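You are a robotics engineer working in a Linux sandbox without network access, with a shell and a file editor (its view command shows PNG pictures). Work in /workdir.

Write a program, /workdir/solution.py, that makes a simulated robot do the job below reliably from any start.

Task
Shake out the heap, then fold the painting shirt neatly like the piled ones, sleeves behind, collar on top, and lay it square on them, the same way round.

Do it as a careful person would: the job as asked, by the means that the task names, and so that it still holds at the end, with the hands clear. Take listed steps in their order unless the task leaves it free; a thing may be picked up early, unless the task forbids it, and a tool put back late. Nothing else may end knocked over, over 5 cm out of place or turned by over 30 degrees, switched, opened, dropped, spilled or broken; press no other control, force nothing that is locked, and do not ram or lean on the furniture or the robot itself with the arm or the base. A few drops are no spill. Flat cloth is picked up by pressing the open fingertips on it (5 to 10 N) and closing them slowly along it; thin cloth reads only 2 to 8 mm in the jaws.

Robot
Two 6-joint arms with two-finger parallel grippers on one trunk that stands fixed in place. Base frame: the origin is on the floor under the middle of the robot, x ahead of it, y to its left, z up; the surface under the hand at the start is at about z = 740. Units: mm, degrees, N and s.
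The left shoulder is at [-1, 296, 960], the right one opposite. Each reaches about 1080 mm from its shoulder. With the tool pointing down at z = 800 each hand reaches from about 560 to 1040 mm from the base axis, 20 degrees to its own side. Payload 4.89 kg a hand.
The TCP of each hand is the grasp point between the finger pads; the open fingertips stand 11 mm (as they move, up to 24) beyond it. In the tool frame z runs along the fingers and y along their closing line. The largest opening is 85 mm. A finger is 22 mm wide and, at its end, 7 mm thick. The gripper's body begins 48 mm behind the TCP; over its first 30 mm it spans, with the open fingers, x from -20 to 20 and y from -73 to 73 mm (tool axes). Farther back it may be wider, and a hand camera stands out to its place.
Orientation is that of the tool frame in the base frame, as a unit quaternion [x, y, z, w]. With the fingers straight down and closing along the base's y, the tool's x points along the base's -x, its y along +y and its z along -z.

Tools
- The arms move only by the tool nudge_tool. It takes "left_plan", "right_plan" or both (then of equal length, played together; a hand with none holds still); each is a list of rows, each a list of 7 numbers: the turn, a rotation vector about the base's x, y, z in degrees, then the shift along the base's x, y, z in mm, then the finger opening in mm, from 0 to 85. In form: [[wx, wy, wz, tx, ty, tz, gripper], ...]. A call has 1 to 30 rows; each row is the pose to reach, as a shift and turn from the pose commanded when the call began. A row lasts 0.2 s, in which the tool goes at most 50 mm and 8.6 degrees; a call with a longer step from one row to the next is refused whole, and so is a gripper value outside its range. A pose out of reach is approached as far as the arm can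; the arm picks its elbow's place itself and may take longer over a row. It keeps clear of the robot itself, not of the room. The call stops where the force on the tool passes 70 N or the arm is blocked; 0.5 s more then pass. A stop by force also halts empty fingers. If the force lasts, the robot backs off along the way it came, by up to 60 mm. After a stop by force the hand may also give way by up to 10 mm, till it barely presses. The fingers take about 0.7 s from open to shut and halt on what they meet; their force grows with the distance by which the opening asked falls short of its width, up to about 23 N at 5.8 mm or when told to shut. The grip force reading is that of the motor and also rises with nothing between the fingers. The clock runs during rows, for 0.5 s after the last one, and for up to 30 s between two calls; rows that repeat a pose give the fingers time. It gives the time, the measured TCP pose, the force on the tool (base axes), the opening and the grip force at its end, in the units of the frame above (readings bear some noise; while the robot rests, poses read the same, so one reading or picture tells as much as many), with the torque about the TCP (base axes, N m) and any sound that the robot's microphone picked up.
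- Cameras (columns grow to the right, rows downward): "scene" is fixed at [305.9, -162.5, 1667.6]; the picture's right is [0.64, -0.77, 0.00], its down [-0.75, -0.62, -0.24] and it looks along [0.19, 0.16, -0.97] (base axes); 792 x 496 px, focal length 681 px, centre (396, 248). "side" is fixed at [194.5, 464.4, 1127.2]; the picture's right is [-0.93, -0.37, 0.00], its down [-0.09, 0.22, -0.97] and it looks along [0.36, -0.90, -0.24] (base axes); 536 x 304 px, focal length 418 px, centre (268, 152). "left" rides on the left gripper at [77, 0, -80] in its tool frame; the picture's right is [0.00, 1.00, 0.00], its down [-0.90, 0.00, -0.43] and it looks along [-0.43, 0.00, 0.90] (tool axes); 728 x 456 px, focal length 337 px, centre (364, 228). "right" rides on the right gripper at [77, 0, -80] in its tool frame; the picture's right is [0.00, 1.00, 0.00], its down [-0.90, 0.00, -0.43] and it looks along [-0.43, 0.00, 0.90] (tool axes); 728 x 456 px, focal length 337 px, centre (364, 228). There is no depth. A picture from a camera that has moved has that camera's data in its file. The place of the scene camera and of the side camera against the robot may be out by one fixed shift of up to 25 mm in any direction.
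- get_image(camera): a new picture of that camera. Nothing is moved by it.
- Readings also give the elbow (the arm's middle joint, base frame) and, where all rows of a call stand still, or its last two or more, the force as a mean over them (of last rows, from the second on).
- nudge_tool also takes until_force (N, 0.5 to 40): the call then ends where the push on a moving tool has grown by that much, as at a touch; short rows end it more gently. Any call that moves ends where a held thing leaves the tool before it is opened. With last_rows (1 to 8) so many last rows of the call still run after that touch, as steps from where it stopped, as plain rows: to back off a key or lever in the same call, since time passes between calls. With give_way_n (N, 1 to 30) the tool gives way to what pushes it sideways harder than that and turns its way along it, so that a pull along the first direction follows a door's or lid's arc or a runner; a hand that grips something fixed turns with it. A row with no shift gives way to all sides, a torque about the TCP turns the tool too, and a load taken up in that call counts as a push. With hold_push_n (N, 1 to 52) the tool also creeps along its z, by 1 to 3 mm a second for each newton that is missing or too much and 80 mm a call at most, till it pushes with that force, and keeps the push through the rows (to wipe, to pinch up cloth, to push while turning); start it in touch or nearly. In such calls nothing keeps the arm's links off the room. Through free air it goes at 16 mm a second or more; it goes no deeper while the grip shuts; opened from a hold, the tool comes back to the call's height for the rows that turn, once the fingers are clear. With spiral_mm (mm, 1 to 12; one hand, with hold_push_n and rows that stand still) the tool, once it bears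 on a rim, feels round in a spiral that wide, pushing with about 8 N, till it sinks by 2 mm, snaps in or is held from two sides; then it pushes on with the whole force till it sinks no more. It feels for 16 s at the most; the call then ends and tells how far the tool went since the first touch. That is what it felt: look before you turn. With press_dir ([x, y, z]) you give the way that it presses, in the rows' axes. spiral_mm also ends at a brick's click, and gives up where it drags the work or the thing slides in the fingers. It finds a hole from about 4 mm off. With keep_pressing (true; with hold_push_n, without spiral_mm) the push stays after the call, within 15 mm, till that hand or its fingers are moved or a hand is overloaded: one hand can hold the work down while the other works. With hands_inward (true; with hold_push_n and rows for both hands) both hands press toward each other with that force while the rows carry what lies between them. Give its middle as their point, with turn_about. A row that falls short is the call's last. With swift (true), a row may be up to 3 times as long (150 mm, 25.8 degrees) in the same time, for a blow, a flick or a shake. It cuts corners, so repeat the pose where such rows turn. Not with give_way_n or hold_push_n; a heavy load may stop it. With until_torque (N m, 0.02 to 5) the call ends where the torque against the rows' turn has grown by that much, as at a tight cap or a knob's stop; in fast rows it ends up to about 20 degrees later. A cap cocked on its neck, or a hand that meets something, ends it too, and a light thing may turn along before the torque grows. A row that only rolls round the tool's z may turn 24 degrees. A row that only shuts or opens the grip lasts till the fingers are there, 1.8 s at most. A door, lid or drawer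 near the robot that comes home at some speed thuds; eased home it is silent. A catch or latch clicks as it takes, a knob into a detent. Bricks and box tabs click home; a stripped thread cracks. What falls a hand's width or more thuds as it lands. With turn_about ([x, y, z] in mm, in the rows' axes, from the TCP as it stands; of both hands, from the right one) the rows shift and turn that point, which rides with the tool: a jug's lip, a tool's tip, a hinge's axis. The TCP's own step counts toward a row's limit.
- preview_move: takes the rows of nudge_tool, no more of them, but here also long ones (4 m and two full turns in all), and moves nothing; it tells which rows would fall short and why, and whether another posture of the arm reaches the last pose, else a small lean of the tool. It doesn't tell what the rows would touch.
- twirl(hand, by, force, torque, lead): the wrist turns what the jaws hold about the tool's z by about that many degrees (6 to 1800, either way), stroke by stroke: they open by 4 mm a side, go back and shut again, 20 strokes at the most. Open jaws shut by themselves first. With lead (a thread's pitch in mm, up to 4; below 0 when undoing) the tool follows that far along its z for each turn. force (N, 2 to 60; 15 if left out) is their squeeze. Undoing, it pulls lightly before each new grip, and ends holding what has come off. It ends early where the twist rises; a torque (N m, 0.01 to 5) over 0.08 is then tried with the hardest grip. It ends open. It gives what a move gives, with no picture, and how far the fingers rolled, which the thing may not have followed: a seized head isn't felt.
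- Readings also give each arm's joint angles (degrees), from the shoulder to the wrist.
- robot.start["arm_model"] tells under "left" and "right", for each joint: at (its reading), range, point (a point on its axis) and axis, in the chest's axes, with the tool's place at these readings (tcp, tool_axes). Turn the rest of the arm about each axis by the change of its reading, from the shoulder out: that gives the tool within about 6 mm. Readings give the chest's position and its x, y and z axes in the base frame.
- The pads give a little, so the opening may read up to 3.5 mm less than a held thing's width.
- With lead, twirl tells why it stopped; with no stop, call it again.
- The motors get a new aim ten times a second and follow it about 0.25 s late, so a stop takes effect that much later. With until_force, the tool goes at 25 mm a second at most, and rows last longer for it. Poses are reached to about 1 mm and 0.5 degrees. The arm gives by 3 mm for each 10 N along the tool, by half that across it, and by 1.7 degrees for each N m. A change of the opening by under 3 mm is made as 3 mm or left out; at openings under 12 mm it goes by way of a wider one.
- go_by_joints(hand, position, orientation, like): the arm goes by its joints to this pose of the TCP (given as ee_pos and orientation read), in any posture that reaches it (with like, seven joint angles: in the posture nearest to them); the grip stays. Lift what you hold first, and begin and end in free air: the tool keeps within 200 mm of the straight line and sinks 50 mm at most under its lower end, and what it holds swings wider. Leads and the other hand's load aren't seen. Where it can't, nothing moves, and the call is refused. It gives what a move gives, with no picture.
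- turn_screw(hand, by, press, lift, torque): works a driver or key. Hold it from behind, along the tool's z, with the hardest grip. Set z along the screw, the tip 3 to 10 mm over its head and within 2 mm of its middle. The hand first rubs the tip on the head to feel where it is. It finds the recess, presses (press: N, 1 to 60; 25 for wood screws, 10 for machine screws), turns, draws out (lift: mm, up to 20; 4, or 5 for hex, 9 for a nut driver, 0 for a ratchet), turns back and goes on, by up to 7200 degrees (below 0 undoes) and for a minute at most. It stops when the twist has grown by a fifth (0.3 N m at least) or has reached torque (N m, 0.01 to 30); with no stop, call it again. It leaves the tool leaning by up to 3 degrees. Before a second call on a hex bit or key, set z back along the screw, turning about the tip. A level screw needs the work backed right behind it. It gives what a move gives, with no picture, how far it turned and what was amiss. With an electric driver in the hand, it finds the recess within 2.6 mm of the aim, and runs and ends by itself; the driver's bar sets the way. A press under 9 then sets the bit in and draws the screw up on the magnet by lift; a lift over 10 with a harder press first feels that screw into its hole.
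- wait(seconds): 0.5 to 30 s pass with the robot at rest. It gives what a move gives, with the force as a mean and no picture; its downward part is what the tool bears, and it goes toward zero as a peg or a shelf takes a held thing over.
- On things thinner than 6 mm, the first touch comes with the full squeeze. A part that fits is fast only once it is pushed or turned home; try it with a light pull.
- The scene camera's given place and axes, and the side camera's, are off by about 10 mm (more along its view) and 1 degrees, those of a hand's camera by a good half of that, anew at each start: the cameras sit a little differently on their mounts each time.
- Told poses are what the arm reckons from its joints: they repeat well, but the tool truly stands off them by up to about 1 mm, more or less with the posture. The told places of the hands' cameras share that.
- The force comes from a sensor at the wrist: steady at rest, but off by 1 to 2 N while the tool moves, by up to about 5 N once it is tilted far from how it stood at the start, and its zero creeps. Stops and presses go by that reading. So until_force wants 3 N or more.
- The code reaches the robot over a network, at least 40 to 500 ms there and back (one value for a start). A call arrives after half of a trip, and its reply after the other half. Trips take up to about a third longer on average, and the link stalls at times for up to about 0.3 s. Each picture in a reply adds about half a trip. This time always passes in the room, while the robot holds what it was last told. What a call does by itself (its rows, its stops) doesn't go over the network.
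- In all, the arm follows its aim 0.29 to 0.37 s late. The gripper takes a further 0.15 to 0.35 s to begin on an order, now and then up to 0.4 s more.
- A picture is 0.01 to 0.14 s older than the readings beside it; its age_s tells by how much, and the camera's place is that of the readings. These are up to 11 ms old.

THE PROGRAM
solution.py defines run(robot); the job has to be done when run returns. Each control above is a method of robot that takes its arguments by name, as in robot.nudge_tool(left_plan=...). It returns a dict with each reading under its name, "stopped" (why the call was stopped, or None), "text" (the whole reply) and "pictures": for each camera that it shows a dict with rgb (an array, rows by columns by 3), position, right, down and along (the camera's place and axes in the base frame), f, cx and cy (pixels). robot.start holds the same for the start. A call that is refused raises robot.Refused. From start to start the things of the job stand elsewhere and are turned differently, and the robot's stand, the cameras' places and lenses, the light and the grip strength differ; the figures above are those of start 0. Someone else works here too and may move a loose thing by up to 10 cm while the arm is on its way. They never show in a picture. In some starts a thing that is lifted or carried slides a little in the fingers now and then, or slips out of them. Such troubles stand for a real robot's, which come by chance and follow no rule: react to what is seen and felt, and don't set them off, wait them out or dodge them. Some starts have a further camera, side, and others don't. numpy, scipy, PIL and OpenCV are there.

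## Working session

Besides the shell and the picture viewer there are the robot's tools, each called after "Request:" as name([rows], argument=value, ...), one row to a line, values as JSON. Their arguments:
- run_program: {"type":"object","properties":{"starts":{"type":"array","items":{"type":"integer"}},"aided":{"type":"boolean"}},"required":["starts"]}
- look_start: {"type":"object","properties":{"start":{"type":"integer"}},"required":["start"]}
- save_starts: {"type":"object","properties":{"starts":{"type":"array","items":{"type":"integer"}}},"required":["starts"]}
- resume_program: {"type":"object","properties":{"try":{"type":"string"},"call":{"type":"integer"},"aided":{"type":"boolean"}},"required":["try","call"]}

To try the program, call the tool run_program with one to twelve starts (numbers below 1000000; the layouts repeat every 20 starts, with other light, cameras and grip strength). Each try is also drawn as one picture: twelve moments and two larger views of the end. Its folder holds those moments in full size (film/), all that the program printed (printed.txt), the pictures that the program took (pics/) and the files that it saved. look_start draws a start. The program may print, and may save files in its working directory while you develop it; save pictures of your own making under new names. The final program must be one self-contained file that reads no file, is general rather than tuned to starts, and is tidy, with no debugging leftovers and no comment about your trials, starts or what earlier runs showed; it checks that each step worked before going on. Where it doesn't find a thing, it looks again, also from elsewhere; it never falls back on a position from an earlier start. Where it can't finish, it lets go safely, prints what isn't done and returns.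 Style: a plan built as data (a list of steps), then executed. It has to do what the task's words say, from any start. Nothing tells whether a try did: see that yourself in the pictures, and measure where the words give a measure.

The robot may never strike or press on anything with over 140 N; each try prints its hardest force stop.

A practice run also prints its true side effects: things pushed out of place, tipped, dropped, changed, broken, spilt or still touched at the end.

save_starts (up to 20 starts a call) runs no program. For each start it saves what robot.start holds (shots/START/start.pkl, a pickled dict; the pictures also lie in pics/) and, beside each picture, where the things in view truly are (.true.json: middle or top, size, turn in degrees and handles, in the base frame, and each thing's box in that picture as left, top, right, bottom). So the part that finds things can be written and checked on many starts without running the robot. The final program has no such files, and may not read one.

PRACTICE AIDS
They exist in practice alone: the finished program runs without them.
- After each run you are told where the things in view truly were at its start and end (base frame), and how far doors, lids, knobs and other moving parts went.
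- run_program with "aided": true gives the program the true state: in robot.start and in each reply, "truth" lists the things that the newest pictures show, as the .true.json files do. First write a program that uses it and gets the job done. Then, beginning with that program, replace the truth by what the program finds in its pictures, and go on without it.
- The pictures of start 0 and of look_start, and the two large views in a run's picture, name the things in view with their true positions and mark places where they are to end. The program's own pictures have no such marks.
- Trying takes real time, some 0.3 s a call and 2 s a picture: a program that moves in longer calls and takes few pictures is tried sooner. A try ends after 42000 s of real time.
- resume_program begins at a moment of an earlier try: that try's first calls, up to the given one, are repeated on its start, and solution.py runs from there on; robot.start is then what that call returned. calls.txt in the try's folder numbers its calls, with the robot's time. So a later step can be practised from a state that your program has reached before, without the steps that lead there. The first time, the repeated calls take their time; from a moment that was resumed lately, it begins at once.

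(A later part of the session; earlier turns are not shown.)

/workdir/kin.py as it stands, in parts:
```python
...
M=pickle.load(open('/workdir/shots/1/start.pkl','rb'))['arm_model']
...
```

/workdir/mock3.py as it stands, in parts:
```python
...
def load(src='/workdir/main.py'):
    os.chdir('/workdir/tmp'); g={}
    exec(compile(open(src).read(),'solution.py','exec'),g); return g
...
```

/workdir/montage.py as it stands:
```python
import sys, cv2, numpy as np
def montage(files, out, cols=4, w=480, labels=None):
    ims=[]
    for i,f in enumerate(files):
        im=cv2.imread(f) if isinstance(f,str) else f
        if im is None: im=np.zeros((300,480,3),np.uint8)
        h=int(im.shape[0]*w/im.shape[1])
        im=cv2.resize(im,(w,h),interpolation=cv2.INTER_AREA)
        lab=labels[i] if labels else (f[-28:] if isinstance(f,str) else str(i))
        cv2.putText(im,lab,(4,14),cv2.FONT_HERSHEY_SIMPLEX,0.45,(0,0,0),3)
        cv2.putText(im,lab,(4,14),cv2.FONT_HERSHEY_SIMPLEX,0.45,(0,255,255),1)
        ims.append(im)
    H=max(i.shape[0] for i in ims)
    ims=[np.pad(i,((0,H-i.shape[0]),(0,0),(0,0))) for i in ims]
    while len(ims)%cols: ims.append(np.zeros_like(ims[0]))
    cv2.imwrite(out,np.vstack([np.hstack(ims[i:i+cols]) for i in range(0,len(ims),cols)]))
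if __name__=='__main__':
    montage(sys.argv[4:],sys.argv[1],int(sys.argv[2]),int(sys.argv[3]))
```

```bash
cd /workdir && python -c "
from montage import montage
ns=[11,1,18,2,4,7,5,19]
montage([f'runs/024_start{n}/final.jpg' for n in ns],'tmp/m.png',4,450,[str(n) for n in ns])
"; cat runs/024_start2/log.txt | cut -c1-260
```

```text
== find the pile 0.0
   mount 7 [1.15, -2.12, 3.84, 0.66, -0.4, 0.1] [[345.7, -500.9, 775.8], [360.9, -522.9, 774.1], [375.9, -544.9, 773.2], [390.8, -567.2, 775.2]] 0.1
   pile [496.9, -446.4] 34.3 774.6
== shake the shirt out and spread it face down 24.4
   hem None 3.6
   ends [365.6, -14.8] [486.8, -225.1] 30.0
   choice 12
[pinched] t=38.5  l:[373, -27, 744, -60, -6, 11] F[-0.6, 0.8, 7.3] g1.9 r:[480, -213, 742, 120, 6, -10] F[-1.9, -3.2, 7.6] g2.9
[taut] t=46.9  l:[500, 259, 1106, -90, 0, 0] F[-0.1, -3.9, 0.0] g1.9 r:[501, -260, 1107, 90, 0, 0] F[0.0, 3.4, -0.3] g2.9
   choice 0
[laid] t=54.0  l:[340, 260, 767, -90, 0, 0] F[-0.3, -2.9, 0.6] g1.9 r:[341, -259, 767, 90, 0, 0] F[0.6, 2.7, 0.4] g2.9
   truth [[557, -154, 742], [601, 162, 745], [354, 280, 741], [322, -165, 741]] [399, 40, 742] 0.7 773.0
   hem [[557.7, -150.1], [599.0, 159.1]] 0.7
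   handed [-0.2, -1.0] -97.6
   ends [355.4, 297.1] [314.7, -178.1] -4.9
   choice 12
[pinched] t=70.1  l:[354, 283, 743, -95, 1, 12] F[-0.5, -0.5, 6.4] g2.9 r:[316, -164, 742, -95, -1, -12] F[-1.1, -0.9, 6.8] g2.4
[turned] t=77.0  l:[310, 0, 762, 0, 0, 0] F[0.6, -0.4, 0.0] g2.9 r:[731, 0, 762, 0, 0, 0] F[-0.1, -0.1, 0.4] g2.4
   truth [[634, -133, 745], [481, 149, 747], [293, -7, 741], [740, 0, 755]] [526, 41, 762] 0.4 779.0
   truth [[634, -133, 745], [481, 149, 747], [293, -7, 741], [740, 0, 755]] [526, 41, 762] 0.4 779.0
   ends [759.3, -5.6] [284.8, -11.7] -89.3
   choice 12
[pinched] t=99.5  l:[745, -6, 742, 1, 12, 0] F[-2.0, 0.3, 7.2] g1.9 r:[299, -11, 742, 1, -12, 0] F[-0.8, -1.7, 8.7] g3.6
[taut] t=109.5 stopped in row 9 (right hand): the force on the tool changed by as much as was asked; the  l:[500, 258, 1106, 90, 0, 0] F[-0.1, -4.2, 0.3] g1.9 r:[500, -258, 1106, 90, 0, 0] F[0.0, 4.0, -0.5] g3.6
   choice 0
[laid] t=116.6  l:[340, 254, 767, 90, 0, 0] F[0.0, -2.3, 0.4] g1.9 r:[340, -254, 767, 90, 0, 0] F[0.1, 2.3, -0.1] g3.1
   truth [[526, 135, 745], [571, -166, 742], [348, -271, 741], [344, 174, 747]] [374, -40, 746] 0.6 788.0
   hem [[570.7, -162.7], [529.2, 138.0]] 1.0
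   handed [0.1, 1.0] 97.9
   choice 35
[pinched] t=134.0  l:[517, 125, 744, -82, 34, 5] F[-1.0, -1.2, 6.7] g2.4 r:[554, -153, 745, 98, 35, 5] F[0.5, -0.6, 6.5] g2.4
[taut] t=139.8  l:[500, 146, 1203, -90, 0, 0] F[0.0, -1.4, 0.5] g2.4 r:[500, -146, 1203, 90, -1, 0] F[0.0, 0.6, -0.4] g2.4
   choice 38
[laid] t=147.7  l:[710, 146, 752, -90, 38, 0] F[0.2, -1.5, -0.3] g2.4 r:[710, -146, 751, 90, 38, 0] F[0.4, 0.2, 0.5] g1.9
   truth [[716, 149, 748], [720, -159, 746], [418, -135, 741], [397, 228, 747]] [304, 3, 742] 0.9 769.0
   truth [[716, 149, 748], [720, -159, 746], [418, -135, 741], [397, 228, 747]] [304, 3, 742] 0.9 769.0
   hem [[720.4, -155.0], [720.3, 155.6]] 0.4
   flat? [293.3, 6.3] 179.2 -180.0 426.8 153.9 163.7 [228.7, 197.2]
== fold in the left side 156.7
   side 1 [110.1, 227.6] [412.3, 160.5]
   choice 35
[pinched] t=169.8  l:[708, 144, 745, -1, 0, 35] F[-2.0, -1.0, 7.4] g2.4 r:[406, 216, 745, -1, 1, 35] F[0.3, 1.2, 6.5] g1.9
   choice 35
[folded] t=174.2  l:[706, 55, 753, 0, 0, -35] F[-0.1, 0.1, 0.0] g2.4 r:[404, -9, 760, -1, -1, -35] F[-1.2, -1.7, -0.8] g2.4
   truth [[723, 53, 751], [721, -158, 747], [418, -135, 741], [394, -11, 749]] [305, 5, 742] 0.8 769.0
   truth [[723, 53, 751], [721, -158, 747], [418, -135, 741], [394, -11, 749]] [305, 5, 742] 0.8 769.0
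   frame [294.9, 7.5] 179.5 432.0
   edges [[107, 106, 104, 102, 101, 101, 101, 102, 102, 102, 100, 99, 100]]
== fold in the right side 185.2
   side -1 [116.9, -192.0] [416.0, -159.8]
   choice 35
[pinched] t=197.3  l:[410, -168, 745, 0, 0, -36] F[-0.1, 0.6, 6.1] g1.9 r:[710, -138, 743, -1, 0, -35] F[-2.8, -1.5, 6.7] g2.4
   choice 35
[folded] t=201.7  l:[411, -18, 759, -1, 0, 35] F[-0.6, -1.2, 0.6] g1.6 r:[710, -52, 752, 0, 1, 35] F[0.3, 1.2, 2.2] g2.4
   truth [[723, 53, 751], [720, -52, 755], [423, -59, 760], [394, -10, 749]] [305, 5, 742] 0.6 770.0
   frame [294.6, 7.4] 179.3 433.4
   edges [[108, 106, 105, 103, 101, 102, 103, 103, 104, 103, 102, 102, 102], [105, 106, 107, 106, 105, 106, 106, 107, 107, 106, 104, 103, 101]]
== fold the hem up to the collar 210.4
   choice 35
[pinched] t=220.7  l:[716, 83, 745, -80, 34, 6] F[-0.4, -1.1, 7.3] g3.6 r:[717, -79, 744, 78, 34, -7] F[-0.1, -0.9, 6.5] g3.1
   choice 35
[folded] t=226.1  l:[333, 92, 763, -93, -35, 8] F[-0.1, -0.7, 0.3] g3.6 r:[328, -77, 762, 91, -35, -7] F[-0.7, 0.1, 1.1] g2.9
   truth [[310, 63, 746], [315, -47, 746], [406, -58, 756], [387, -9, 747]] [299, 5, 742] 0.3 774.0
   frame [288.7, 8.1] 179.1 225.3
   edges [[108, 108, 106, 107, 108, 109], [105, 105, 106, 107, 108, 109]]
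== lay the shirt on the pile 232.5
   truth [[310, 63, 746], [315, -47, 746], [406, -58, 756], [387, -9, 747]] [299, 5, 742] 0.3 774.0
   pile [496.9, -446.8] 34.3 774.6
   choice 35
[pinched] t=249.7  l:[346, 101, 745, -102, -34, 8] F[-1.2, -0.2, 6.6] g7.2 r:[344, -83, 747, 101, -35, -7] F[-1.4, 0.4, 6.5] g7.9
[taut] t=254.8 stopped in row 4 (right hand): the force on the tool changed by as much as was asked; the  l:[498, 109, 984, -91, 1, 10] F[-0.5, -3.1, 1.0] g6.0 r:[495, -95, 984, 89, 0, -10] F[-0.2, 2.1, -1.3] g7.2
   choice ((25, 10), (42, 10), 0, 0)
   truth [[274, -531, 1006], [341, -627, 1009], [342, -631, 910], [308, -587, 922]] [298, -586, 1009] 0.1 1020.0
[laid] t=265.2  l:[392, -398, 790, -52, 28, 33] F[-0.3, -2.0, 2.0] g6.5 r:[501, -560, 790, 120, 41, 15] F[-1.5, -0.9, 6.0] g7.6
   truth [[430, -423, 806], [497, -521, 809], [421, -569, 788], [407, -522, 787]] [461, -475, 813] 0.3 827.0
== check the pile 272.6
   truth [[440, -422, 791], [505, -514, 791], [421, -569, 788], [407, -522, 787]] [472, -469, 788] 0.3 815.0
   dots [170.2, -1.7] 1.1
   truth [[440, -422, 791], [505, -514, 791], [421, -569, 788], [407, -522, 787]] [472, -469, 788] 0.3 815.0
== clear the hands 277.6
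```

View /workdir/tmp/m.png

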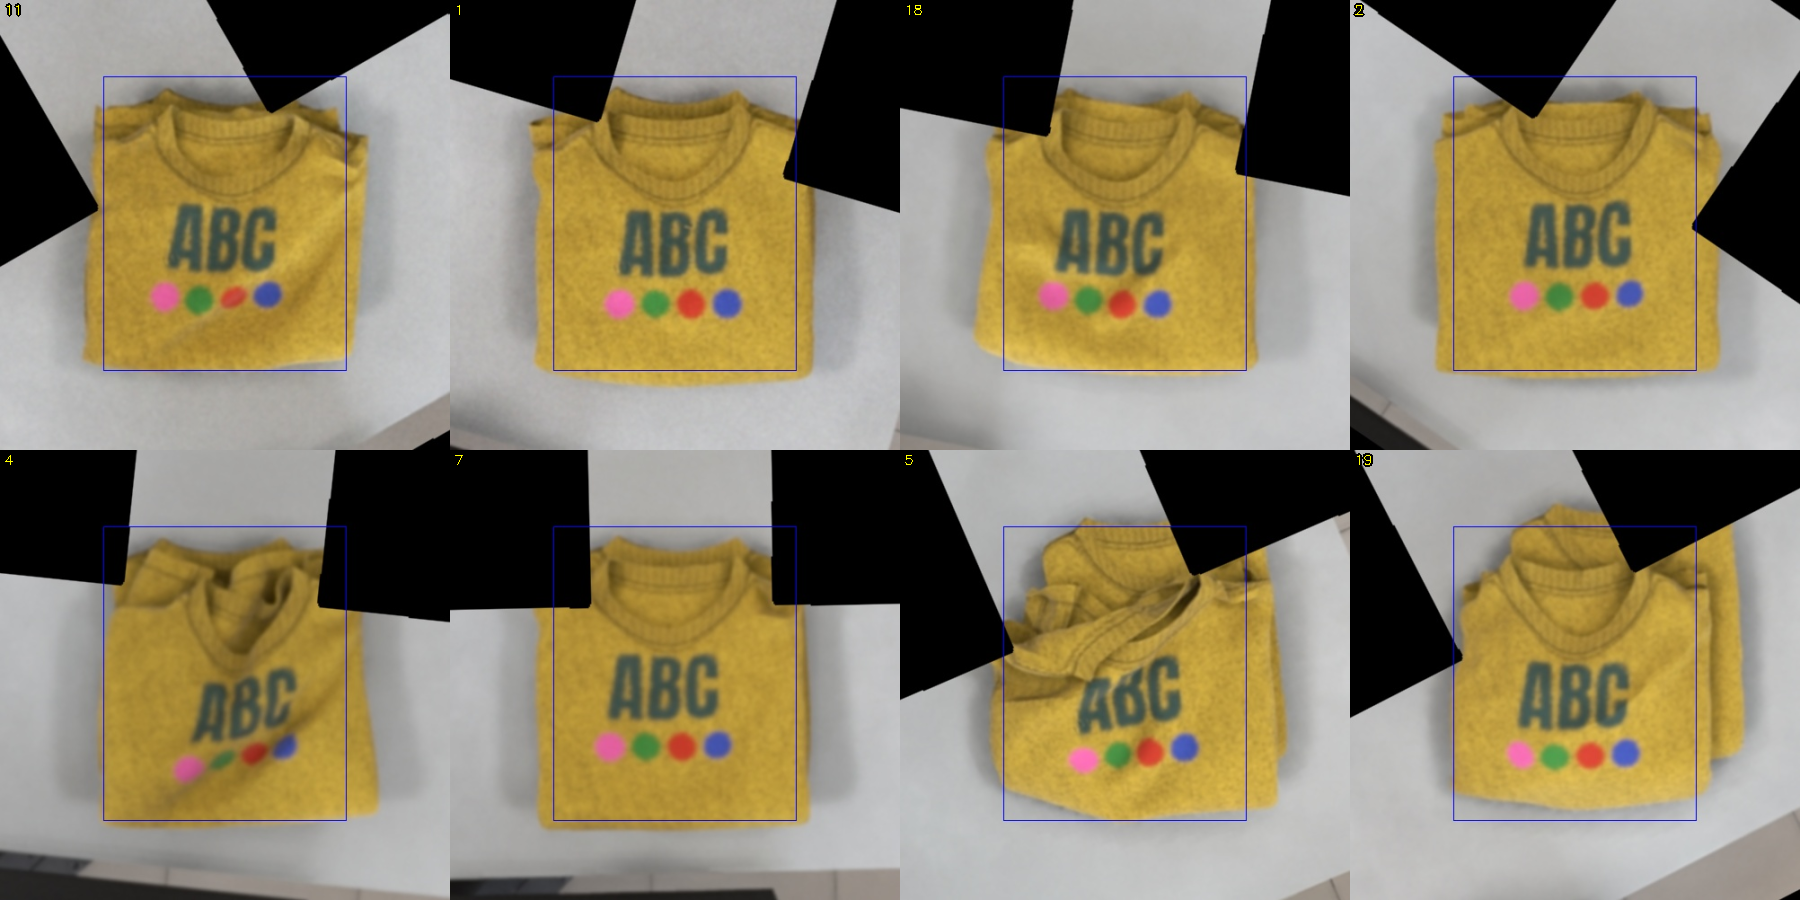

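```bash
cd /workdir && for n in 11 5 19 4 18 1 7; do echo "--- $n"; sed -n '/== lay the shirt/,$p' runs/024_start$n/log.txt | grep -v preview | cut -c1-220; done; cat runs/024_start2/printed.txt | tail -20 | cut -c1-600
```

```text
--- 11
== lay the shirt on the pile 174.4
   truth [[295, 39, 746], [316, -96, 749], [399, -63, 756], [390, 41, 759]] [285, -18, 742] 0.3 775.0
   pile [505.0, -594.0] -29.9 775.6
   choice 35
[pinched] t=188.8  l:[325, 76, 747, -97, -36, 5] F[1.0, 0.0, 7.1] g7.2 r:[338, -111, 746, 105, -34, -9] F[1.5, -2.0, 6.3] g6.1
[taut] t=193.8 stopped in row 5 (right hand): the force on the tool changed by as much as was asked; the  l:[477, 93, 986, -86, 0, 10] F[0.4, -1.4, 0.0] g6.5 r:[492, -108, 986, 94, 1, -10] F[0.1, 2.4, 0.3] g5.1
   choice ((25, 45), (10, 52), 2, 0)
   truth [[344, -419, 1016], [262, -549, 1002], [279, -517, 912], [337, -432, 914]] [302, -468, 1017] 0.1 1027.0
[laid] t=204.4  l:[476, -469, 828, -114, 34, 40] F[2.6, -2.1, 0.8] g6.5 r:[381, -637, 827, 56, 28, -29] F[1.9, 4.5, 2.1] g5.1
   truth [[471, -488, 861], [397, -627, 840], [366, -560, 795], [414, -484, 786]] [433, -543, 859] 0.2 869.0
   truth [[502, -535, 800], [397, -627, 840], [366, -560, 795], [414, -485, 786]] [425, -551, 828] 0.3 853.0
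   truth [[506, -536, 791], [420, -640, 802], [370, -566, 798], [414, -487, 787]] [469, -578, 807] 0.3 824.0
== check the pile 216.7
   truth [[506, -536, 791], [427, -645, 797], [369, -564, 798], [414, -486, 787]] [472, -578, 803] 0.3 819.0
   truth [[506, -536, 791], [427, -645, 797], [369, -564, 798], [414, -486, 787]] [472, -578, 803] 0.3 819.0
== clear the hands 221.2
--- 5
== lay the shirt on the pile 198.9
   truth [[336, 51, 751], [342, -87, 748], [414, -74, 756], [406, -2, 750]] [300, -25, 742] 0.3 782.0
   pile [572.4, -731.0] -23.4 775.4
   choice 35
[pinched] t=213.8  l:[343, 83, 745, -99, -35, 6] F[-0.4, 0.3, 6.8] g4.4 r:[350, -116, 747, 103, -34, -8] F[-2.0, -0.1, 6.4] g8.1
MISSED
   truth [[340, 52, 751], [341, -84, 748], [413, -74, 755], [407, -4, 750]] [302, -23, 742] 0.3 783.0
== lay the shirt on the pile 220.3
   truth [[340, 52, 751], [341, -84, 748], [413, -74, 755], [407, -4, 750]] [302, -23, 742] 0.3 783.0
   pile [572.5, -731.2] -23.3 775.4
   choice 35
[pinched] t=234.7  l:[352, 83, 746, -100, -35, 6] F[-0.7, -0.2, 6.6] g6.9 r:[357, -117, 748, 103, -35, -8] F[-0.5, 1.0, 7.4] g8.1
[taut] t=239.8 stopped in row 5 (left hand): the force on the tool changed by as much as was asked; the c l:[503, 98, 982, -89, 0, 10] F[-0.1, -2.2, 0.5] g6.0 r:[508, -123, 983, 92, 1, -10] F[0.4, 0.4, -1.9] g7.6
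   choice ((15, 50), (5, 52), 4, 60)
   truth [[372, -504, 1000], [311, -640, 993], [317, -631, 914], [369, -564, 936]] [330, -574, 1017] 0.1 1025.0
[laid] t=250.4  l:[473, -517, 883, -109, 26, 45] F[-1.3, -1.9, 0.3] g4.8 r:[390, -712, 884, 63, 27, -24] F[3.0, -0.5, -3.2] g7.1
   truth [[467, -544, 902], [410, -683, 892], [400, -671, 813], [453, -602, 836]] [429, -616, 917] 0.2 925.0
   truth [[540, -624, 797], [409, -683, 891], [397, -673, 811], [448, -614, 799]] [427, -635, 869] 0.2 916.0
   truth [[552, -648, 790], [491, -768, 799], [429, -720, 786], [467, -660, 790]] [484, -712, 822] 0.3 838.0
== check the pile 263.7
   truth [[552, -648, 790], [496, -768, 796], [429, -721, 786], [466, -661, 790]] [491, -714, 823] 0.3 829.0
   dots [176.5, -7.1] 7.1
[SHORT] t=267.8  l:[430, 370, 980, 0, 0, 0] F[0.3, -0.9, 0.4] g85.1 r:[618, -691, 845, -21, 61, -26] F[3.2, -2.3, -2.0] g85.1
[633.3, -692.1, 820.0, -23.3, 66.1, -28.5, 85.0] 4.4]
left_orientation: [0.0, 1.0, 0.001, 0.001]
left_wrist_force: [0.3, -0.9, 0.4]
left_moment: [0.11, 0.02, 0.0]
left_grip_width: 85.1
left_gripper_force: 0.0
left_joint angles: [-13.2, -17.1, 0.0, 124.9, 107.9, 90.1, -13.3]
left_elbow: [-60.1, 385.1, 1365.9]
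right_ee_pos: [638.0, -699.6, 855.1]
right_orientation: [0.151, 0.823, 0.116, -0.535]
right_wrist_force: [3.2, -2.3, -2.0]
right_moment: [0.24, 0.44, -0.13]
right_grip_width: 85.1
right_gripper_force: 0.1
right_joint angles: [-33.9, 82.5, 0.0, 3.5, 20.0, 100.4, -6.4]
right_elbow: [414.0, -648.9, 1015.9]
right hand out of reach, approached as far as the arm can: row 4 (row 4: joint 3 at its end (1 is at the shoulder); short by 32.0 mm and 6.0 degrees)
right joints allow a turn about the tool's z of: [180.0, -160.0]
chest position: [-0.2, 0.2, 959.9]
chest axes: [[1.0, 0.0001, 0.0001], [-0.0001, 1.0, -0.0001], [-0.0001, 0.0001, 1.0]]
TROUBLE the right hand fell short
--- 19
== lay the shirt on the pile 271.2
   truth [[324, 96, 750], [309, -35, 746], [392, -37, 756], [397, 68, 754]] [286, 16, 743] 0.3 787.0
   pile [476.4, -685.9] -27.2 775.2
   choice 35
[pinched] t=288.4  l:[339, 115, 749, -104, -34, 8] F[1.0, -0.2, 6.1] g4.8 r:[328, -75, 750, 98, -34, -5] F[0.9, 1.1, 6.4] g5.9
[taut] t=294.0 stopped in row 5 (right hand): the force on the tool changed by as much as was asked; the  l:[496, 115, 993, -93, 1, 10] F[-0.7, -2.0, -0.2] g4.4 r:[486, -90, 993, 88, -1, -10] F[0.6, 2.2, 0.5] g5.9
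   choice ((25, 45), (10, 52), 0, 60)
   truth [[294, -442, 1004], [228, -560, 1000], [228, -558, 912], [280, -467, 911]] [254, -515, 1019] 0.1 1029.0
[laid] t=306.6  l:[458, -508, 790, -112, 30, 43] F[-2.7, -2.5, -1.3] g4.1 r:[369, -681, 790, 59, 33, -29] F[-0.6, 2.1, 6.0] g6.7
   truth [[455, -522, 807], [393, -644, 800], [323, -602, 788], [372, -517, 778]] [421, -599, 820] 0.2 835.0
   truth [[467, -560, 763], [394, -646, 800], [323, -602, 788], [371, -518, 779]] [430, -616, 806] 0.3 829.0
   truth [[473, -607, 766], [406, -704, 799], [333, -660, 788], [373, -572, 779]] [440, -668, 807] 0.3 827.0
== check the pile 321.1
   truth [[473, -608, 765], [411, -704, 793], [333, -661, 788], [372, -573, 778]] [445, -670, 789] 0.3 811.0
   dots [177.6, 1.7] 0.9
   truth [[473, -608, 765], [411, -704, 793], [333, -661, 788], [372, -573, 778]] [445, -670, 789] 0.3 811.0
== clear the hands 326.3
--- 4
== lay the shirt on the pile 238.8
   truth [[301, 60, 746], [311, -74, 746], [415, -41, 760], [411, 51, 759]] [296, -2, 742] 0.3 783.0
   pile [467.9, -447.0] 5.9 774.7
   choice 35
[pinched] t=251.3  l:[341, 91, 746, -100, -35, 6] F[0.9, 0.5, 7.8] g7.1 r:[345, -96, 748, 102, -35, -8] F[0.8, 1.6, 6.2] g7.1
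[taut] t=256.1 stopped in row 4 (right hand): the force on the tool changed by as much as was asked; the  l:[490, 100, 979, -89, 0, 10] F[-0.5, -2.1, -1.1] g6.9 r:[494, -100, 979, 91, 1, -10] F[0.2, 1.5, -0.7] g6.4
   choice ((58, 10), (42, 20), 4, 0)
   truth [[247, -405, 1003], [256, -543, 1001], [226, -502, 890], [226, -419, 897]] [248, -470, 1005] 0.1 1016.0
[laid] t=264.0  l:[329, -366, 882, -77, 45, 23] F[-0.2, -1.0, 0.1] g6.4 r:[349, -557, 881, 91, 49, -6] F[1.0, -0.7, -0.9] g6.0
   truth [[349, -393, 909], [356, -533, 904], [300, -493, 802], [312, -410, 802]] [349, -459, 909] 0.2 917.0
   truth [[427, -443, 800], [359, -531, 904], [297, -495, 798], [310, -419, 787]] [375, -473, 867] 0.3 907.0
   truth [[435, -432, 794], [425, -525, 816], [319, -500, 795], [313, -422, 787]] [412, -482, 799] 0.3 825.0
== check the pile 276.0
   truth [[436, -430, 794], [448, -522, 803], [319, -499, 795], [314, -423, 786]] [415, -480, 799] 0.3 823.0
   truth [[436, -430, 794], [448, -522, 803], [319, -499, 795], [314, -423, 786]] [415, -480, 799] 0.3 823.0
== clear the hands 280.3
--- 18
== lay the shirt on the pile 246.8
   truth [[304, 46, 746], [328, -62, 746], [403, -50, 768], [405, 41, 757]] [293, -6, 742] 0.3 781.0
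   pile [511.7, -604.5] 11.1 774.4
   choice 35
[pinched] t=265.0  l:[337, 82, 750, -101, -34, 7] F[-0.2, 0.6, 6.6] g6.4 r:[337, -94, 745, 101, -35, -7] F[-0.3, 1.0, 7.1] g7.3
[taut] t=271.0 stopped in row 5 (left hand): the force on the tool changed by as much as was asked; the c l:[488, 88, 983, -91, 0, 10] F[0.2, -2.2, -0.4] g5.9 r:[488, -102, 983, 90, 0, -10] F[0.1, 2.4, -0.8] g6.4
   choice ((45, 42), (28, 45), 0, 0)
   truth [[286, -584, 1010], [288, -706, 984], [298, -690, 902], [284, -595, 902]] [292, -640, 1005] 0.1 1015.0
[laid] t=283.6  l:[436, -527, 791, -67, 13, 51] F[-0.5, -0.6, 4.6] g5.5 r:[471, -704, 789, 97, 43, -3] F[0.3, -0.1, 2.5] g6.8
   truth [[453, -550, 823], [461, -672, 794], [382, -670, 789], [371, -583, 788]] [463, -606, 816] 0.3 829.0
== check the pile 291.5
   truth [[483, -553, 793], [466, -670, 793], [381, -670, 789], [371, -583, 788]] [477, -605, 787] 0.3 818.0
   dots [174.4, 15.2] -4.6
   truth [[483, -553, 793], [466, -670, 793], [381, -670, 789], [371, -583, 788]] [477, -605, 787] 0.3 818.0
== clear the hands 297.1
--- 1
== lay the shirt on the pile 224.6
   truth [[296, 49, 747], [310, -78, 748], [402, -74, 750], [386, 31, 757]] [280, -22, 742] 0.3 774.0
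   pile [518.3, -540.6] 16.4 775.2
   choice 35
[pinched] t=240.7  l:[321, 77, 747, -98, -35, 5] F[-0.2, 0.2, 6.2] g8.0 r:[332, -108, 746, 105, -35, -9] F[-0.9, -1.0, 5.9] g8.4
[taut] t=245.7 stopped in row 4 (right hand): the force on the tool changed by as much as was asked; the  l:[478, 96, 995, -87, 0, 10] F[-0.6, -2.4, 0.3] g7.2 r:[490, -108, 995, 94, 1, -10] F[-0.6, 2.5, -0.8] g7.2
   choice ((45, 28), (38, 28), 0, 0)
   truth [[273, -533, 1004], [310, -669, 1004], [287, -668, 904], [270, -566, 906]] [298, -602, 1014] 0.1 1023.0
[laid] t=256.2  l:[432, -461, 789, -64, 25, 39] F[-1.5, -1.3, 1.1] g7.2 r:[487, -648, 790, 103, 44, 2] F[-2.0, 1.9, 4.4] g7.6
   truth [[447, -482, 804], [487, -616, 802], [391, -641, 795], [369, -536, 786]] [474, -550, 811] 0.3 825.0
== check the pile 263.0
   truth [[458, -482, 792], [495, -611, 790], [391, -640, 795], [369, -536, 786]] [484, -547, 792] 0.3 812.0
   dots [176.5, 1.3] 0.1
   truth [[458, -482, 792], [495, -611, 790], [391, -640, 795], [369, -536, 786]] [484, -547, 792] 0.3 812.0
== clear the hands 267.5
--- 7
== lay the shirt on the pile 166.1
   truth [[309, 45, 746], [313, -59, 746], [402, -53, 756], [394, 38, 759]] [291, -3, 742] 0.3 776.0
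   pile [469.9, -473.1] -1.3 775.2
   choice 35
[pinched] t=179.3  l:[337, 87, 746, -101, -35, 7] F[0.1, -1.3, 7.2] g7.5 r:[338, -88, 747, 101, -35, -7] F[0.0, -0.6, 5.4] g7.5
[taut] t=184.1 stopped in row 4 (right hand): the force on the tool changed by as much as was asked; the  l:[490, 95, 986, -90, 0, 10] F[0.3, -2.5, -0.5] g6.8 r:[491, -95, 986, 90, 0, -10] F[0.0, 2.1, -0.5] g7.2
   choice ((58, 10), (42, 20), 0, 0)
   truth [[244, -414, 996], [244, -529, 1003], [227, -517, 908], [229, -422, 909]] [238, -467, 1009] 0.1 1017.0
[laid] t=193.8  l:[413, -378, 790, -84, 41, 21] F[0.4, -0.2, 2.7] g7.2 r:[407, -559, 791, 85, 42, -12] F[-2.9, 0.7, 7.4] g7.5
   truth [[425, -417, 804], [420, -532, 811], [329, -514, 786], [336, -429, 787]] [416, -470, 816] 0.3 824.0
== check the pile 200.9
   truth [[435, -417, 797], [437, -529, 793], [329, -514, 786], [335, -429, 787]] [438, -471, 796] 0.3 815.0
   dots [170.7, 8.7] 1.0
   truth [[435, -417, 797], [437, -529, 793], [329, -514, 786], [335, -429, 787]] [438, -471, 796] 0.3 815.0
== clear the hands 205.3
```

```bash
cd /workdir && cat kin.py; cat mock3.py; cat t_carry2.py; cat t_dry.py
```

```text
import numpy as np, pickle
from scipy.spatial.transform import Rotation as Rot
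from base import ori, tcp
M=pickle.load(open('/workdir/shots/1/start.pkl','rb'))['arm_model']
IDX=[0,1,3,4,5,6]
def fk(h,q):
    m=M[h]; R=np.eye(3); t=np.zeros(3); pts=[]; axs=[]
    for j,i in enumerate(IDX):
        p=np.array(m['point'][i]); a=np.array(m['axis'][i]); a=a/np.linalg.norm(a)
        pts.append(R@p+t+[0,0,960]); axs.append(R@a)
        Rj=Rot.from_rotvec(a*np.radians(q[j]-m['at'][i])).as_matrix()
        t=R@(p-Rj@p)+t; R=R@Rj
    return R@np.array(m['tcp'])+t+[0,0,960], R@np.array(m['tool_axes']).T, np.array(pts), np.array(axs)
def q0(h): return np.array([M[h]['at'][i] for i in IDX],float)
def ik(h,p,R,q=None):
    q=q0(h) if q is None else q.copy()
    pc,Rc,_,_=fk(h,q); v=(R*Rot.from_matrix(Rc).inv()).as_rotvec(); p=np.asarray(p,float)
    n=int(max(1,np.linalg.norm(p-pc)/60,np.linalg.norm(v)/.2))
    lo,hi=np.array([M[h]['range'][i] for i in IDX]).T
    for k in range(1,n+1):
        pt=pc+(p-pc)*k/n; Rt=Rot.from_rotvec(v*k/n)*Rot.from_matrix(Rc)
        for it in range(4 if k<n else 25):
            P,Rm,pts,axs=fk(h,q)
            e=np.r_[pt-P,200*(Rt*Rot.from_matrix(Rm).inv()).as_rotvec()]
            if np.linalg.norm(e)<.1: break
            J=np.vstack([np.cross(axs,P-pts).T,200*axs.T])
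            q=np.clip(q+np.degrees(np.clip(np.linalg.solve(J.T@J+100*np.eye(6),J.T@e),-.3,.3)),lo,hi)
    return q,np.linalg.norm(e)
def caps(h,q):
    P,R,p,a=fk(h,q); z=R[:,2]
    sh=p[1]; el_up=p[2]+a[1]*((sh-p[2])@a[1]); w1=p[3]; el_f=p[2]+a[1]*((w1-p[2])@a[1])
    return [('base',p[0]-[0,0,160],p[0]+[0,0,50],70),('sh',p[0],sh,68),('upper',sh,el_up,58),('elbow',el_up,el_f,62),('fore',el_f,w1,45),
            ('w1',w1,p[4],45),('w2',p[4],p[5],45),('w3',p[5]-z*20,P-z*110,42),('grip',P-z*110,P-z*40,42),('cam',P+R@[77,0,-80],P+R@[40,0,-100],25)]
def segd(a,b,c,d):
    s=np.linspace(0,1,15)[:,None]; A=a+(b-a)*s; B=c+(d-c)*s
    return np.linalg.norm(A[:,None]-B[None],axis=2).min()
def clear(ql,qr):
    return min((round(segd(a[1],a[2],b[1],b[2])-a[3]-b[3]),a[0],b[0]) for a in caps('left',ql) for b in caps('right',qr))
def selfclear(h,q):
    c=caps(h,q)
    return min((round(segd(a[1],a[2],b[1],b[2])-a[3]-b[3]),a[0],b[0]) for a in c[:3] for b in c[5:])
def floor(h,q):
    return min((round(min(c[1][2],c[2][2])-c[3]-740),c[0]) for c in caps(h,q)[4:] if c[0]!='grip')
if __name__=='__main__':
    for far in ('right','left'):
        near='left' if far=='right' else 'right'
        for s in (1,-1):
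            for (ys,yh,p) in ((210,145,30),(92,92,-15),(-15,50,-60)):
                R=ori(-90*s,p)
                qs={far:ik(far,tcp([590,-20+s*ys,750],R),R),near:ik(near,tcp([310,-20+s*yh,750],R),R)}
                print(far,s,p,clear(qs['left'][0],qs['right'][0]),*[(h,np.round(q[0]).astype(int).tolist(),round(q[1]),floor(h,q[0]),selfclear(h,q[0])) for h,q in qs.items()])
from mock import *
import kin
from t_reach import piles
def poly(p):
    import cv2
    im=np.zeros((1700,1100),np.uint8); cv2.fillPoly(im,[(np.array(p)+[0,900]).astype(np.int32)],1)
    return (max(cv2.findContours(im,cv2.RETR_EXTERNAL,cv2.CHAIN_APPROX_NONE)[0],key=len)[:,0]-[0,900]).astype(float)
def load(src='/workdir/main.py'):
    os.chdir('/workdir/tmp'); g={}
    exec(compile(open(src).read(),'solution.py','exec'),g); return g
def job(g,n,states,start=1):
    m=Mock(start); m.held=7; J=g['Job'](m); states=list(states)
    c,yaw=piles[n] if isinstance(n,int) else n; up=g['toward'](yaw+90)
    J.pile=g['Frame'](np.array(c)+up*114.5,up); J.pile_top=775
    J.middle_y=max(0,max(J.pile.at(u,94)[1] for u in (0,229))+265)
    class V:
        right=None
        def wearers_right(s,o): return s.right
    def look(eye=None,z=0):
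        J.park_left(); e=np.array((325,J.middle_y) if eye is None else eye,float)
        J.arms.fly(right=g['eye_pose'](np.r_[np.clip(e,(250,-350),(480,220)),1271]))
        o,r=states.pop(0) if len(states)>1 else states[0]
        J.outline=g['evenly'](o.astype(float)+[0,J.middle_y]); J.view=V(); J.view.right=r
    J.look=look
    def pile_dots(eye,near=None):
        J.arms.fly(right=eye); return None,np.array([[*J.pile.at(155.5,v),775] for v in (40,13,-13,-40)])
    J.pile_dots=pile_dots
    return m,J
HEAP=poly([(360,-22),(470,-60),(500,-130),(478,-215),(380,-190),(330,-110)])
FIRST=poly([(565,150),(565,-150),(380,-150),(340,-230),(325,-220),(325,220),(340,230),(380,150)])
QUARTER=poly([(310,-78),(620,-78),(620,100),(650,180),(465,230),(280,180),(310,100)])
B=lambda **k: synth(-1,c=(498,0),**k)
FLAT=[(B(),None),(B(clip=(95,999)),None),(B(clip=(95,95)),None),(B(clip=(95,95),umax=228),None)]
import sys; sys.path.insert(0,'/workdir')
from mock3 import *
from mock import obstacles
import itertools
g=load()
def solve(h,p,q=None):
    R=g['rotation'](p); q,e=kin.ik(h,p[:3]-R.apply([0,0,24]),R,q); return q,e
Q0={h:solve(h,g['holding_pose'](h,(430,-150+g['SIDE'][h]*80),1000,np.array([1.,0])))[0] for h in('left','right')}
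for n in map(int,sys.argv[1:]):
    c,yaw=piles[n]; up=g['toward'](yaw+90); F=g['Frame'](np.array(c)+up*114.5,up)
    print(n,c,yaw+90)
    for name,u,z in(('hang',241,992),('mid',130,890),('end',56,789)):
        sols={}
        for h in('left','right'):
            sols[h]=[]
            for p in(-20,0,15,30,45,60):
                for s in((10,25,40,55,70) if h=='left' else (-20,-5,10,25,40)):
                    q,e=solve(h,g['holding_pose'](h,F.at(u,g['SIDE'][h]*78),z,up,p,s),Q0[h])
                    if e<1.5 and 8<q[2]<159 and kin.selfclear(h,q)[0]>-10: sols[h].append((p,s,q))
        rows=[]
        for a in sols['left']:
            best=max(((kin.clear(a[2],b[2])[0],b[0],b[1]) for b in sols['right'] if b[0] in(15,30,45) and b[1] in(10,25)),default=None)
            rows.append(f'{a[0]}/{a[1]}:{best[0] if best else None}')
        print('  ',name,'R',sorted({b[0] for b in sols['right'] if b[1]==10}),'L',' '.join(rows),flush=True)
import sys; sys.path.insert(0,'/workdir')
from mock3 import *
g=load()
TURNED=poly([(300,0),(340,-30),(700,-30),(740,0),(660,60),(640,150),(380,150),(370,60)])
FIRST=poly([(580,150),(580,-150),(380,-150),(350,-275),(325,-220),(325,220),(350,275),(380,150)])
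m,J=job(g,int(sys.argv[1]),[(HEAP,None),(HEAP,None),(FIRST,np.array([0,-1.])),(TURNED,None),(FIRST,None)]+FLAT)
J.arms.fly(**g['PARKED'])
for name,a,args in g['PLAN'][1:]:
    if a.__name__=='inspect': continue
    print('==',name,round(m.t)); a(J,*args)
print(m.t)
```

```bash
cd /workdir && python -c "
import kin, numpy as np
m=kin.M['left']
for k in m: print(k, np.round(m[k],2).tolist())
"; cat mock.py; cat t_reach.py | head -20; python -c "
import json;print(json.dumps(json.load(open('/workdir/shots/1/pics/000_scene.true.json')))[:1500])"
```

```text
at [20.08, 11.22, 0.0, 84.62, 95.84, 90.0, 20.08]
range [[-170.0, 170.0], [-95.0, 112.0], [0.0, 0.0], [2.0, 164.0], [-66.0, 273.0], [-170.0, 170.0], [-175.0, 175.0]]
point [[60.0, 420.0, 0.0], [12.6, 290.4, 0.0], [12.6, 290.4, 0.0], [135.2, 385.0, 416.9], [501.5, 251.1, 377.0], [457.9, 131.9, 377.0], [551.8, 97.5, 277.0]]
axis [[0.0, 0.0, -1.0], [0.34, 0.94, 0.0], [0.0, 0.0, 0.0], [0.34, 0.94, 0.0], [-0.34, -0.94, 0.0], [0.94, -0.34, 0.0], [-0.0, 0.0, 1.0]]
import numpy as np, pickle, sys, os, traceback
from scipy.spatial.transform import Rotation as Rot
import kin
class Refused(Exception): pass
def obstacles(h,q):
    out=[]
    for n,a,b,r in kin.caps(h,q)[2:]:
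        pts=a+(b-a)*np.linspace(0,1,9)[:,None]; x,z=pts[:,0],pts[:,2]
        shelf=np.hypot(np.maximum(694-x,0),np.maximum(np.maximum(1334-z,z-1500),0))
        d=((758-x)*147+(1334-z)*225)/np.hypot(147,225)
        out+=[(round(shelf.min()-r),'shelf',n),(round(d[x>700].min()-r) if (x>700).any() else 999,'bracket',n),(round(983-x.max()-r),'wall',n)]
        if n in('cam','grip','w3','w2','w1'):
            low=z-r<805
            if low.any(): out.append((round(x[low].min()-r-150),'plate',n))
            if n!='grip': out.append((round(z.min()-r-740)+10,'table',n))
    return min(out)
class Mock:
    Refused=Refused
    def __init__(s,n=1,states=(),verbose=False):
        s.start=pickle.load(open(f'/workdir/shots/{n}/start.pkl','rb')); s.states=list(states); s.t=0; s.n=0; s.verbose=verbose
        s.q={h:np.array([s.start[h+'_joint angles'][i] for i in kin.IDX],float) for h in('left','right')}
        s.p={h:np.array(s.start[h+'_ee_pos'],float) for h in s.q}; s.R={h:Rot.from_quat(s.start[h+'_orientation']) for h in s.q}; s.g={h:85. for h in s.q}
        s.truth=None
    def reply(s,stopped=None):
        d={'time':round(s.t,1),'stopped':stopped,'text':'','pictures':{},'truth':s.truth}
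        for h in s.q:
            q=list(s.q[h]); d.update({h+'_ee_pos':s.p[h].tolist(),h+'_orientation':s.R[h].as_quat().tolist(),h+'_wrist_force':[0,0,0],h+'_grip_width':max(s.g[h],getattr(s,'held',3.5)),h+'_joint angles':q[:2]+[0]+q[2:]})
        return d
    def nudge_tool(s,left_plan=None,right_plan=None,swift=False,until_force=None,hold_push_n=None,**kw):
        s.n+=1; plans={h:p for h,p in(('left',left_plan),('right',right_plan)) if p}
        N=len(next(iter(plans.values()))); assert N<=30 and all(len(p)==N for p in plans.values())
        k=3 if swift else 1; p0=dict(s.p); R0=dict(s.R); worst={}
        def note(key,v,info):
            if key not in worst or v<worst[key][0]: worst[key]=(round(v),info)
        for i in range(N if not until_force else max(1,N//2)):
            for h,pl in plans.items():
                p=p0[h]+pl[i][3:6]; R=Rot.from_rotvec(pl[i][:3],degrees=True)*R0[h]
                if np.linalg.norm(p-s.p[h])>50*k+.01 or np.degrees((R*s.R[h].inv()).magnitude())>8.6*k+.01: raise Refused(f'call {s.n} row {i} too long')
                s.p[h],s.R[h],s.g[h]=p,R,pl[i][6]
                s.q[h],e=kin.ik(h,p,R,s.q[h]); at=np.round(p).astype(int).tolist()
                note(h+' reach',20-e*5,at); note(h+' elbow',(158-s.q[h][2])*8,at); note(h+' straight',(s.q[h][2]-15)*2,at); note(h+' roll',175-abs(s.q[h][5])+10,at)
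                o=obstacles(h,s.q[h]); note(h+' room',o[0],(o[1:],at))
            c=kin.clear(s.q['left'],s.q['right']); note('arms',c[0],(c[1:],i))
        s.t+=.2*N+.7+(2.5 if hold_push_n else 0)
        bad={k:v for k,v in worst.items() if v[0]<15}
        if bad:
            where=[f'{f.name}:{f.lineno}' for f in traceback.extract_stack()[:-1] if 'solution' in f.filename and f.name not in('move','go','fly','run')]
            print(f'call {s.n}',*where,bad)
        return s.reply('as much as was asked' if until_force else None)
    def preview_move(s,left_plan=None,right_plan=None):
        plans={h:p for h,p in(('left',left_plan),('right',right_plan)) if p}; q=dict(s.q)
        for i in range(len(next(iter(plans.values())))):
            for h,pl in plans.items():
                q[h],e=kin.ik(h,s.p[h]+pl[i][3:6],Rot.from_rotvec(pl[i][:3],degrees=True)*s.R[h],q[h])
                if e>2 or not 10<q[h][2]<158: return {'text':f'{h} row {i} would fall short'}
            if kin.clear(q['left'],q['right'])[0]<0: return {'text':f'arms meet row {i} short'}
        return {'text':'every row is in reach'}
    def wait(s,seconds): s.t+=seconds; return s.reply()
    def get_image(s,camera):
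        d=s.reply(); d['pictures']={camera:s.start['pictures'][camera]}; return d
def shirt(oc,neck):
    oc=[[*p,742] for p in oc]; return [{'own_corners':oc,'neck':[*neck,742],'centre':np.mean(oc+[[*neck,742]],0).tolist(),'lies_open':1,'top_z':750,'name':'shirt'}]
def flat(way,c=(530,0)):
    # way=+1: collar far
    f=lambda u,v:(c[0]+way*(220-u),c[1]+v)
    return shirt([f(440,157),f(440,-157),f(105,238),f(105,-238)],f(15,0))
def dry(states,V=0,n=1,init=None):
    os.chdir('/workdir/tmp'); g={}
    exec(compile(open('/workdir/solution.py').read(),'solution.py','exec'),g)
    m=Mock(n); states=list(states); g['pick']=lambda *a:V
    old=g['Bot'].pic
    def pic(b,cam,*a,**k):
        r=old(b,cam,*a,**k)
        if traceback.extract_stack()[-2].name=='view' and states: b.truth=states.pop(0)
        return r
    g['Bot'].pic=pic
    g['run'](m); print('V',V,'time',round(m.t),'calls',m.n)
HALFO=[(15,0),(8,35),(0,48),(44,138),(125,225),(196,180),(185,155),(440,157)]
def synth(way,c=(528,0),half=HALFO,clip=(999,999),umax=999,turn=0):
    import cv2
    uv=np.array(half+[(u,-v) for u,v in half[::-1]],float); uv[:,1]=np.clip(uv[:,1],-clip[1],clip[0]); uv[:,0]=np.minimum(uv[:,0],umax)
    t=np.radians(turn); R=np.array([[np.cos(t),-np.sin(t)],[np.sin(t),np.cos(t)]])
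    p=np.c_[way*(220-uv[:,0]),uv[:,1]]@R.T+c+[0,700]
    im=np.zeros((1400,1100),np.uint8); cv2.fillPoly(im,[p.astype(np.int32)],1)
    return max(cv2.findContours(im,cv2.RETR_EXTERNAL,cv2.CHAIN_APPROX_NONE)[0],key=len)[:,0]-[0,700]
def dry2(outlines,V=0,n=1):
    os.chdir('/workdir/tmp'); g={}
    exec(compile(open('/workdir/solution.py').read(),'solution.py','exec'),g)
    m=Mock(n); outlines=list(outlines); g['pick']=lambda *a:V
    class T:
        def __init__(s,*a): pass
        def outlines(s): return [outlines.pop(0) if len(outlines)>1 else outlines[0]]
    g['Top']=T; g['calibrate']=lambda b: np.array([[380,-535,775],[387,-561,775],[394,-587,775],[401,-613,775.]])
    g['run'](m); print('V',V,'time',round(m.t),'calls',m.n)
import json,glob,kin,pickle
exec(open('lib.py').read())
piles={}
for n in range(20):
    for f in glob.glob(f'shots/{n}/pics/*.true.json'):
        ts=[t for t in json.load(open(f))['things'] if 'folded' in t['name'] and t['centre'][2]>765]
        if ts: piles[n]=(ts[0]['centre'][:2],ts[0]['yaw'])
if __name__=='__main__':
  for n in range(20):
    if n not in piles: print(n,None); continue
    c,yaw=piles[n]; up=np.array([np.cos(np.radians(yaw+90)),np.sin(np.radians(yaw+90))]); l=perp(up)
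    out=[]
    for name,p in (('collarL',c+up*90+l*75),('midL',c+l*85),('foldL',c-up*100+l*75)):
        d=np.array([60,420])-p; res=None
        for lean in (0,15,30,45,55,65,75,85):
            q=P(p,795,heading(d)-90,unit(d)*lean); qq,e=kin.ik('left',tcp_of(q),rot_of(q))
            if e<1.5 and qq[2]>6: res=lean; break
        out.append(f'{name} {p.round()} r={np.linalg.norm(d):.0f} lean={res}')
    print(n,c,yaw,' | '.join(out))
{"time_s": 0.0, "things": [{"name": "yellow painting shirt", "centre": [417.0, -129.0, 772.0], "corners": [[318.0, -85.0, 742.0], [488.0, -228.0, 744.0], [518.0, -180.0, 744.0], [369.0, -12.0, 748.0]], "top_z": 851.0, "own_corners": [[496.0, -124.0, 741.0], [424.0, -133.0, 741.0], [368.0, -31.0, 741.0], [472.0, -206.0, 741.0]], "lies_open": 0.2, "neck": [333.0, -107.0, 745.0], "box": [352, 202, 453, 313]}, {"name": "folded painting shirt", "centre": [409.0, -575.0, 771.0], "size": [189.0, 229.0, 21.0], "yaw": -74.0, "tilt": 0, "foot_top_z": [761.0, 782.0], "box": [567, 141, 699, 264]}, {"name": "folded painting shirt", "centre": [419.0, -563.0, 750.0], "size": [189.0, 229.0, 21.0], "yaw": -77.0, "tilt": 0, "foot_top_z": [738.0, 762.0], "box": [561, 147, 627, 266]}]}Traceback (most recent call last):
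  File "<string>", line 4, in <module>
    for k in m: print(k, np.round(m[k],2).tolist())
                         ~~~~~~~~^^^^^^^^
    return _wrapfunc(a, 'round', decimals=decimals, out=out)
    return _wrapit(obj, method, *args, **kwds)
    result = getattr(arr, method)(*args, **kwds)
numpy._core._exceptions._UFuncOutputCastingError: Cannot cast ufunc 'multiply' output from dtype('float64') to dtype('bool') with casting rule 'same_kind'
```

```bash
cd /workdir && for n in 0 16 9 3; do echo "--- $n"; tail -14 runs/024_start$n/log.txt | cut -c1-260; done
```

```text
--- 0
[taut] t=128.7  l:[500, 146, 1203, -90, 0, 0] F[0.0, 0.8, -0.3] g2.1 r:[500, -145, 1203, 90, 0, 0] F[1.0, 1.0, -0.9] g1.3
   choice 38
[laid] t=136.2  l:[710, 145, 751, -90, 38, 0] F[-0.3, 2.3, -1.5] g2.1 r:[709, -146, 750, 90, 38, 0] F[0.8, -0.5, -1.3] g1.3
   truth [[712, 157, 742], [703, -121, 742], [411, -141, 745], [405, 156, 741]] [291, 9, 742] 0.9 767.0
   truth [[712, 157, 742], [703, -121, 742], [411, -141, 745], [405, 156, 741]] [291, 9, 742] 0.9 767.0
   hem [[719.0, -132.0], [716.5, 152.8]] 1.6
   flat? [283.2, 9.2] -179.8 -179.5 425.8 147.7 167.1 [198.0, 202.6]
== fold in the left side 144.3
   side 1 [116.2, 187.1] [420.8, 146.5]
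   choice 35
[pinched] t=154.8  l:[703, 147, 745, 0, 0, 35] F[-0.7, 2.3, 6.2] g2.1 r:[399, 187, 744, 0, 0, 35] F[0.5, -1.1, 9.1] g1.3
   choice 35
[STOPPED] t=158.2 stopped in row 14 (right hand): the held thing left the tool; the commanded pose is now th l:[703, 86, 763, 0, 0, -22] F[0.3, 0.7, -0.2] g2.1 r:[399, 59, 781, 0, 0, -22] F[0.7, 0.2, -0.5] g0.0
TROUBLE stopped in row 14 (right hand): the held thing left the tool; the commanded pose is now the measured one
--- 16
   choice 35
[pinched] t=178.6  l:[386, -165, 744, -4, -3, -35] F[-0.1, 1.6, 5.9] g2.0 r:[695, -145, 744, -4, -3, -35] F[-1.3, -1.5, 6.0] g2.0
   choice 35
[folded] t=182.5  l:[400, 10, 759, -5, 3, 35] F[0.7, -3.3, 0.2] g1.6 r:[702, -56, 752, -4, 3, 35] F[-0.7, 1.0, 3.0] g2.0
   truth [[714, 56, 762], [711, -58, 751], [416, 5, 748], [389, 28, 754]] [293, 29, 742] 0.6 774.0
   truth [[714, 56, 762], [711, -58, 751], [416, 5, 748], [389, 28, 754]] [293, 29, 742] 0.6 774.0
   frame [283.9, 29.6] 175.7 434.5
   edges [[111, 108, 104, 100, 103, 104, 105, 105, 105, 105, 104, 104, 104], [106, 109, 110, 110, 110, 112, 112, 112, 111, 109, 108, 106, 102]]
== fold the hem up to the collar 192.1
   choice 35
[pinched] t=202.4  l:[715, 80, 746, -83, 35, 4] F[1.9, -1.0, 6.1] g2.4 r:[706, -85, 744, 74, 34, -9] F[-0.3, -0.3, 7.8] g1.2
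   choice 35
[STOPPED] t=206.3 stopped in row 17 (right hand): the held thing left the tool; the commanded pose is now th l:[421, 105, 861, -93, -17, 9] F[0.0, -1.6, -1.3] g2.4 r:[406, -65, 860, 84, -18, -6] F[-0.4, -0.2, 1.7] g0.0
TROUBLE stopped in row 17 (right hand): the held thing left the tool; the commanded pose is now the measured one
--- 9
   preview left hand would fall short: row 1 (row 1: the arm would meet the other arm; short by 116.0 mm and 10.0 degrees; another posture of the arm reaches the
   preview left hand would fall short: row 1 (row 1: the arm would meet the other arm; short by 116.0 mm and 10.0 degrees; another posture of the arm reaches the
   preview left hand would fall short: row 1 (row 1: the arm would meet the other arm; short by 116.0 mm and 10.0 degrees; another posture of the arm reaches the
   preview left hand would fall short: row 1 (row 1: the arm would meet the other arm; short by 116.0 mm and 10.0 degrees; another posture of the arm reaches the
   preview left hand would fall short: row 1 (row 1: the arm would meet the other arm; short by 124.0 mm and 9.0 degrees; another posture of the arm reaches the 
   preview left hand would fall short: row 1 (row 1: the arm would meet the other arm; short by 129.0 mm and 10.0 degrees; another posture of the arm reaches the
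   preview left hand would fall short: row 1 (row 1: the arm would meet the other arm; short by 133.0 mm and 10.0 degrees; another posture of the arm reaches the
   preview left hand would fall short: row 1 (row 1: the arm would meet the other arm; short by 137.0 mm and 10.0 degrees; another posture of the arm reaches the
   preview left hand would fall short: row 1 (row 1: the arm would meet the other arm; short by 138.0 mm and 11.0 degrees; another posture of the arm reaches the
   preview left hand would fall short: row 1 (row 1: the arm would meet the other arm; short by 139.0 mm and 11.0 degrees; another posture of the arm reaches the
   preview left hand would fall short: row 1 (row 1: the arm would meet the other arm; short by 139.0 mm and 11.0 degrees; another posture of the arm reaches the
   preview left hand would fall short: row 1 (row 1: the arm would meet the other arm; short by 136.0 mm and 10.0 degrees; another posture of the arm reaches the
   preview left hand would fall short: row 1, 6, 7 (row 1: the arm would meet the other arm; short by 129.0 mm and 10.0 degrees; another posture of the arm reach
TROUBLE the cloth is out of reach
--- 3
   frame [263.9, -18.0] -174.4 236.1
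   edges [[104, 104, 103, 104, 103, 103], [100, 107, 103, 106, 103, 102]]
== lay the shirt on the pile 211.9
   truth [[300, 41, 747], [328, -96, 754], [390, -72, 752], [395, 34, 761]] [275, -18, 742] 0.3 790.0
   pile [490.8, -527.7] 15.5 775.1
   choice 35
[pinched] t=226.9  l:[312, 75, 750, -96, -35, 3] F[0.5, -0.1, 6.1] g6.4 r:[329, -103, 747, 107, -34, -10] F[0.5, 0.6, 6.6] g6.8
[taut] t=231.8 stopped in row 4 (right hand): the force on the tool changed by as much as was asked; the  l:[472, 101, 999, -85, -1, 11] F[-0.9, -2.6, 1.0] g5.9 r:[491, -96, 999, 96, 1, -10] F[-0.1, 3.3, -0.3] g5.9
   preview left hand would fall short: row 1 (row 1: the arm would meet the other arm; short by 171.0 mm and 7.0 degrees; no clear posture reaches the last pose 
   preview left hand would fall short: row 1 (row 1: the arm would meet the other arm; short by 168.0 mm and 13.0 degrees; no clear posture reaches the last pose
   preview left hand would fall short: row 1 (row 1: the arm would meet the other arm; short by 158.0 mm and 15.0 degrees; no clear posture reaches the last pose
   preview left hand would fall short: row 1 (row 1: the arm would meet the other arm; short by 156.0 mm and 13.0 degrees; no clear posture reaches the last pose
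   preview left hand would fall short: row 1 (row 1: the arm would meet the other arm; short by 168.0 mm and 15.0 degrees; another posture of the arm reaches the
TROUBLE the cloth is out of reach
```

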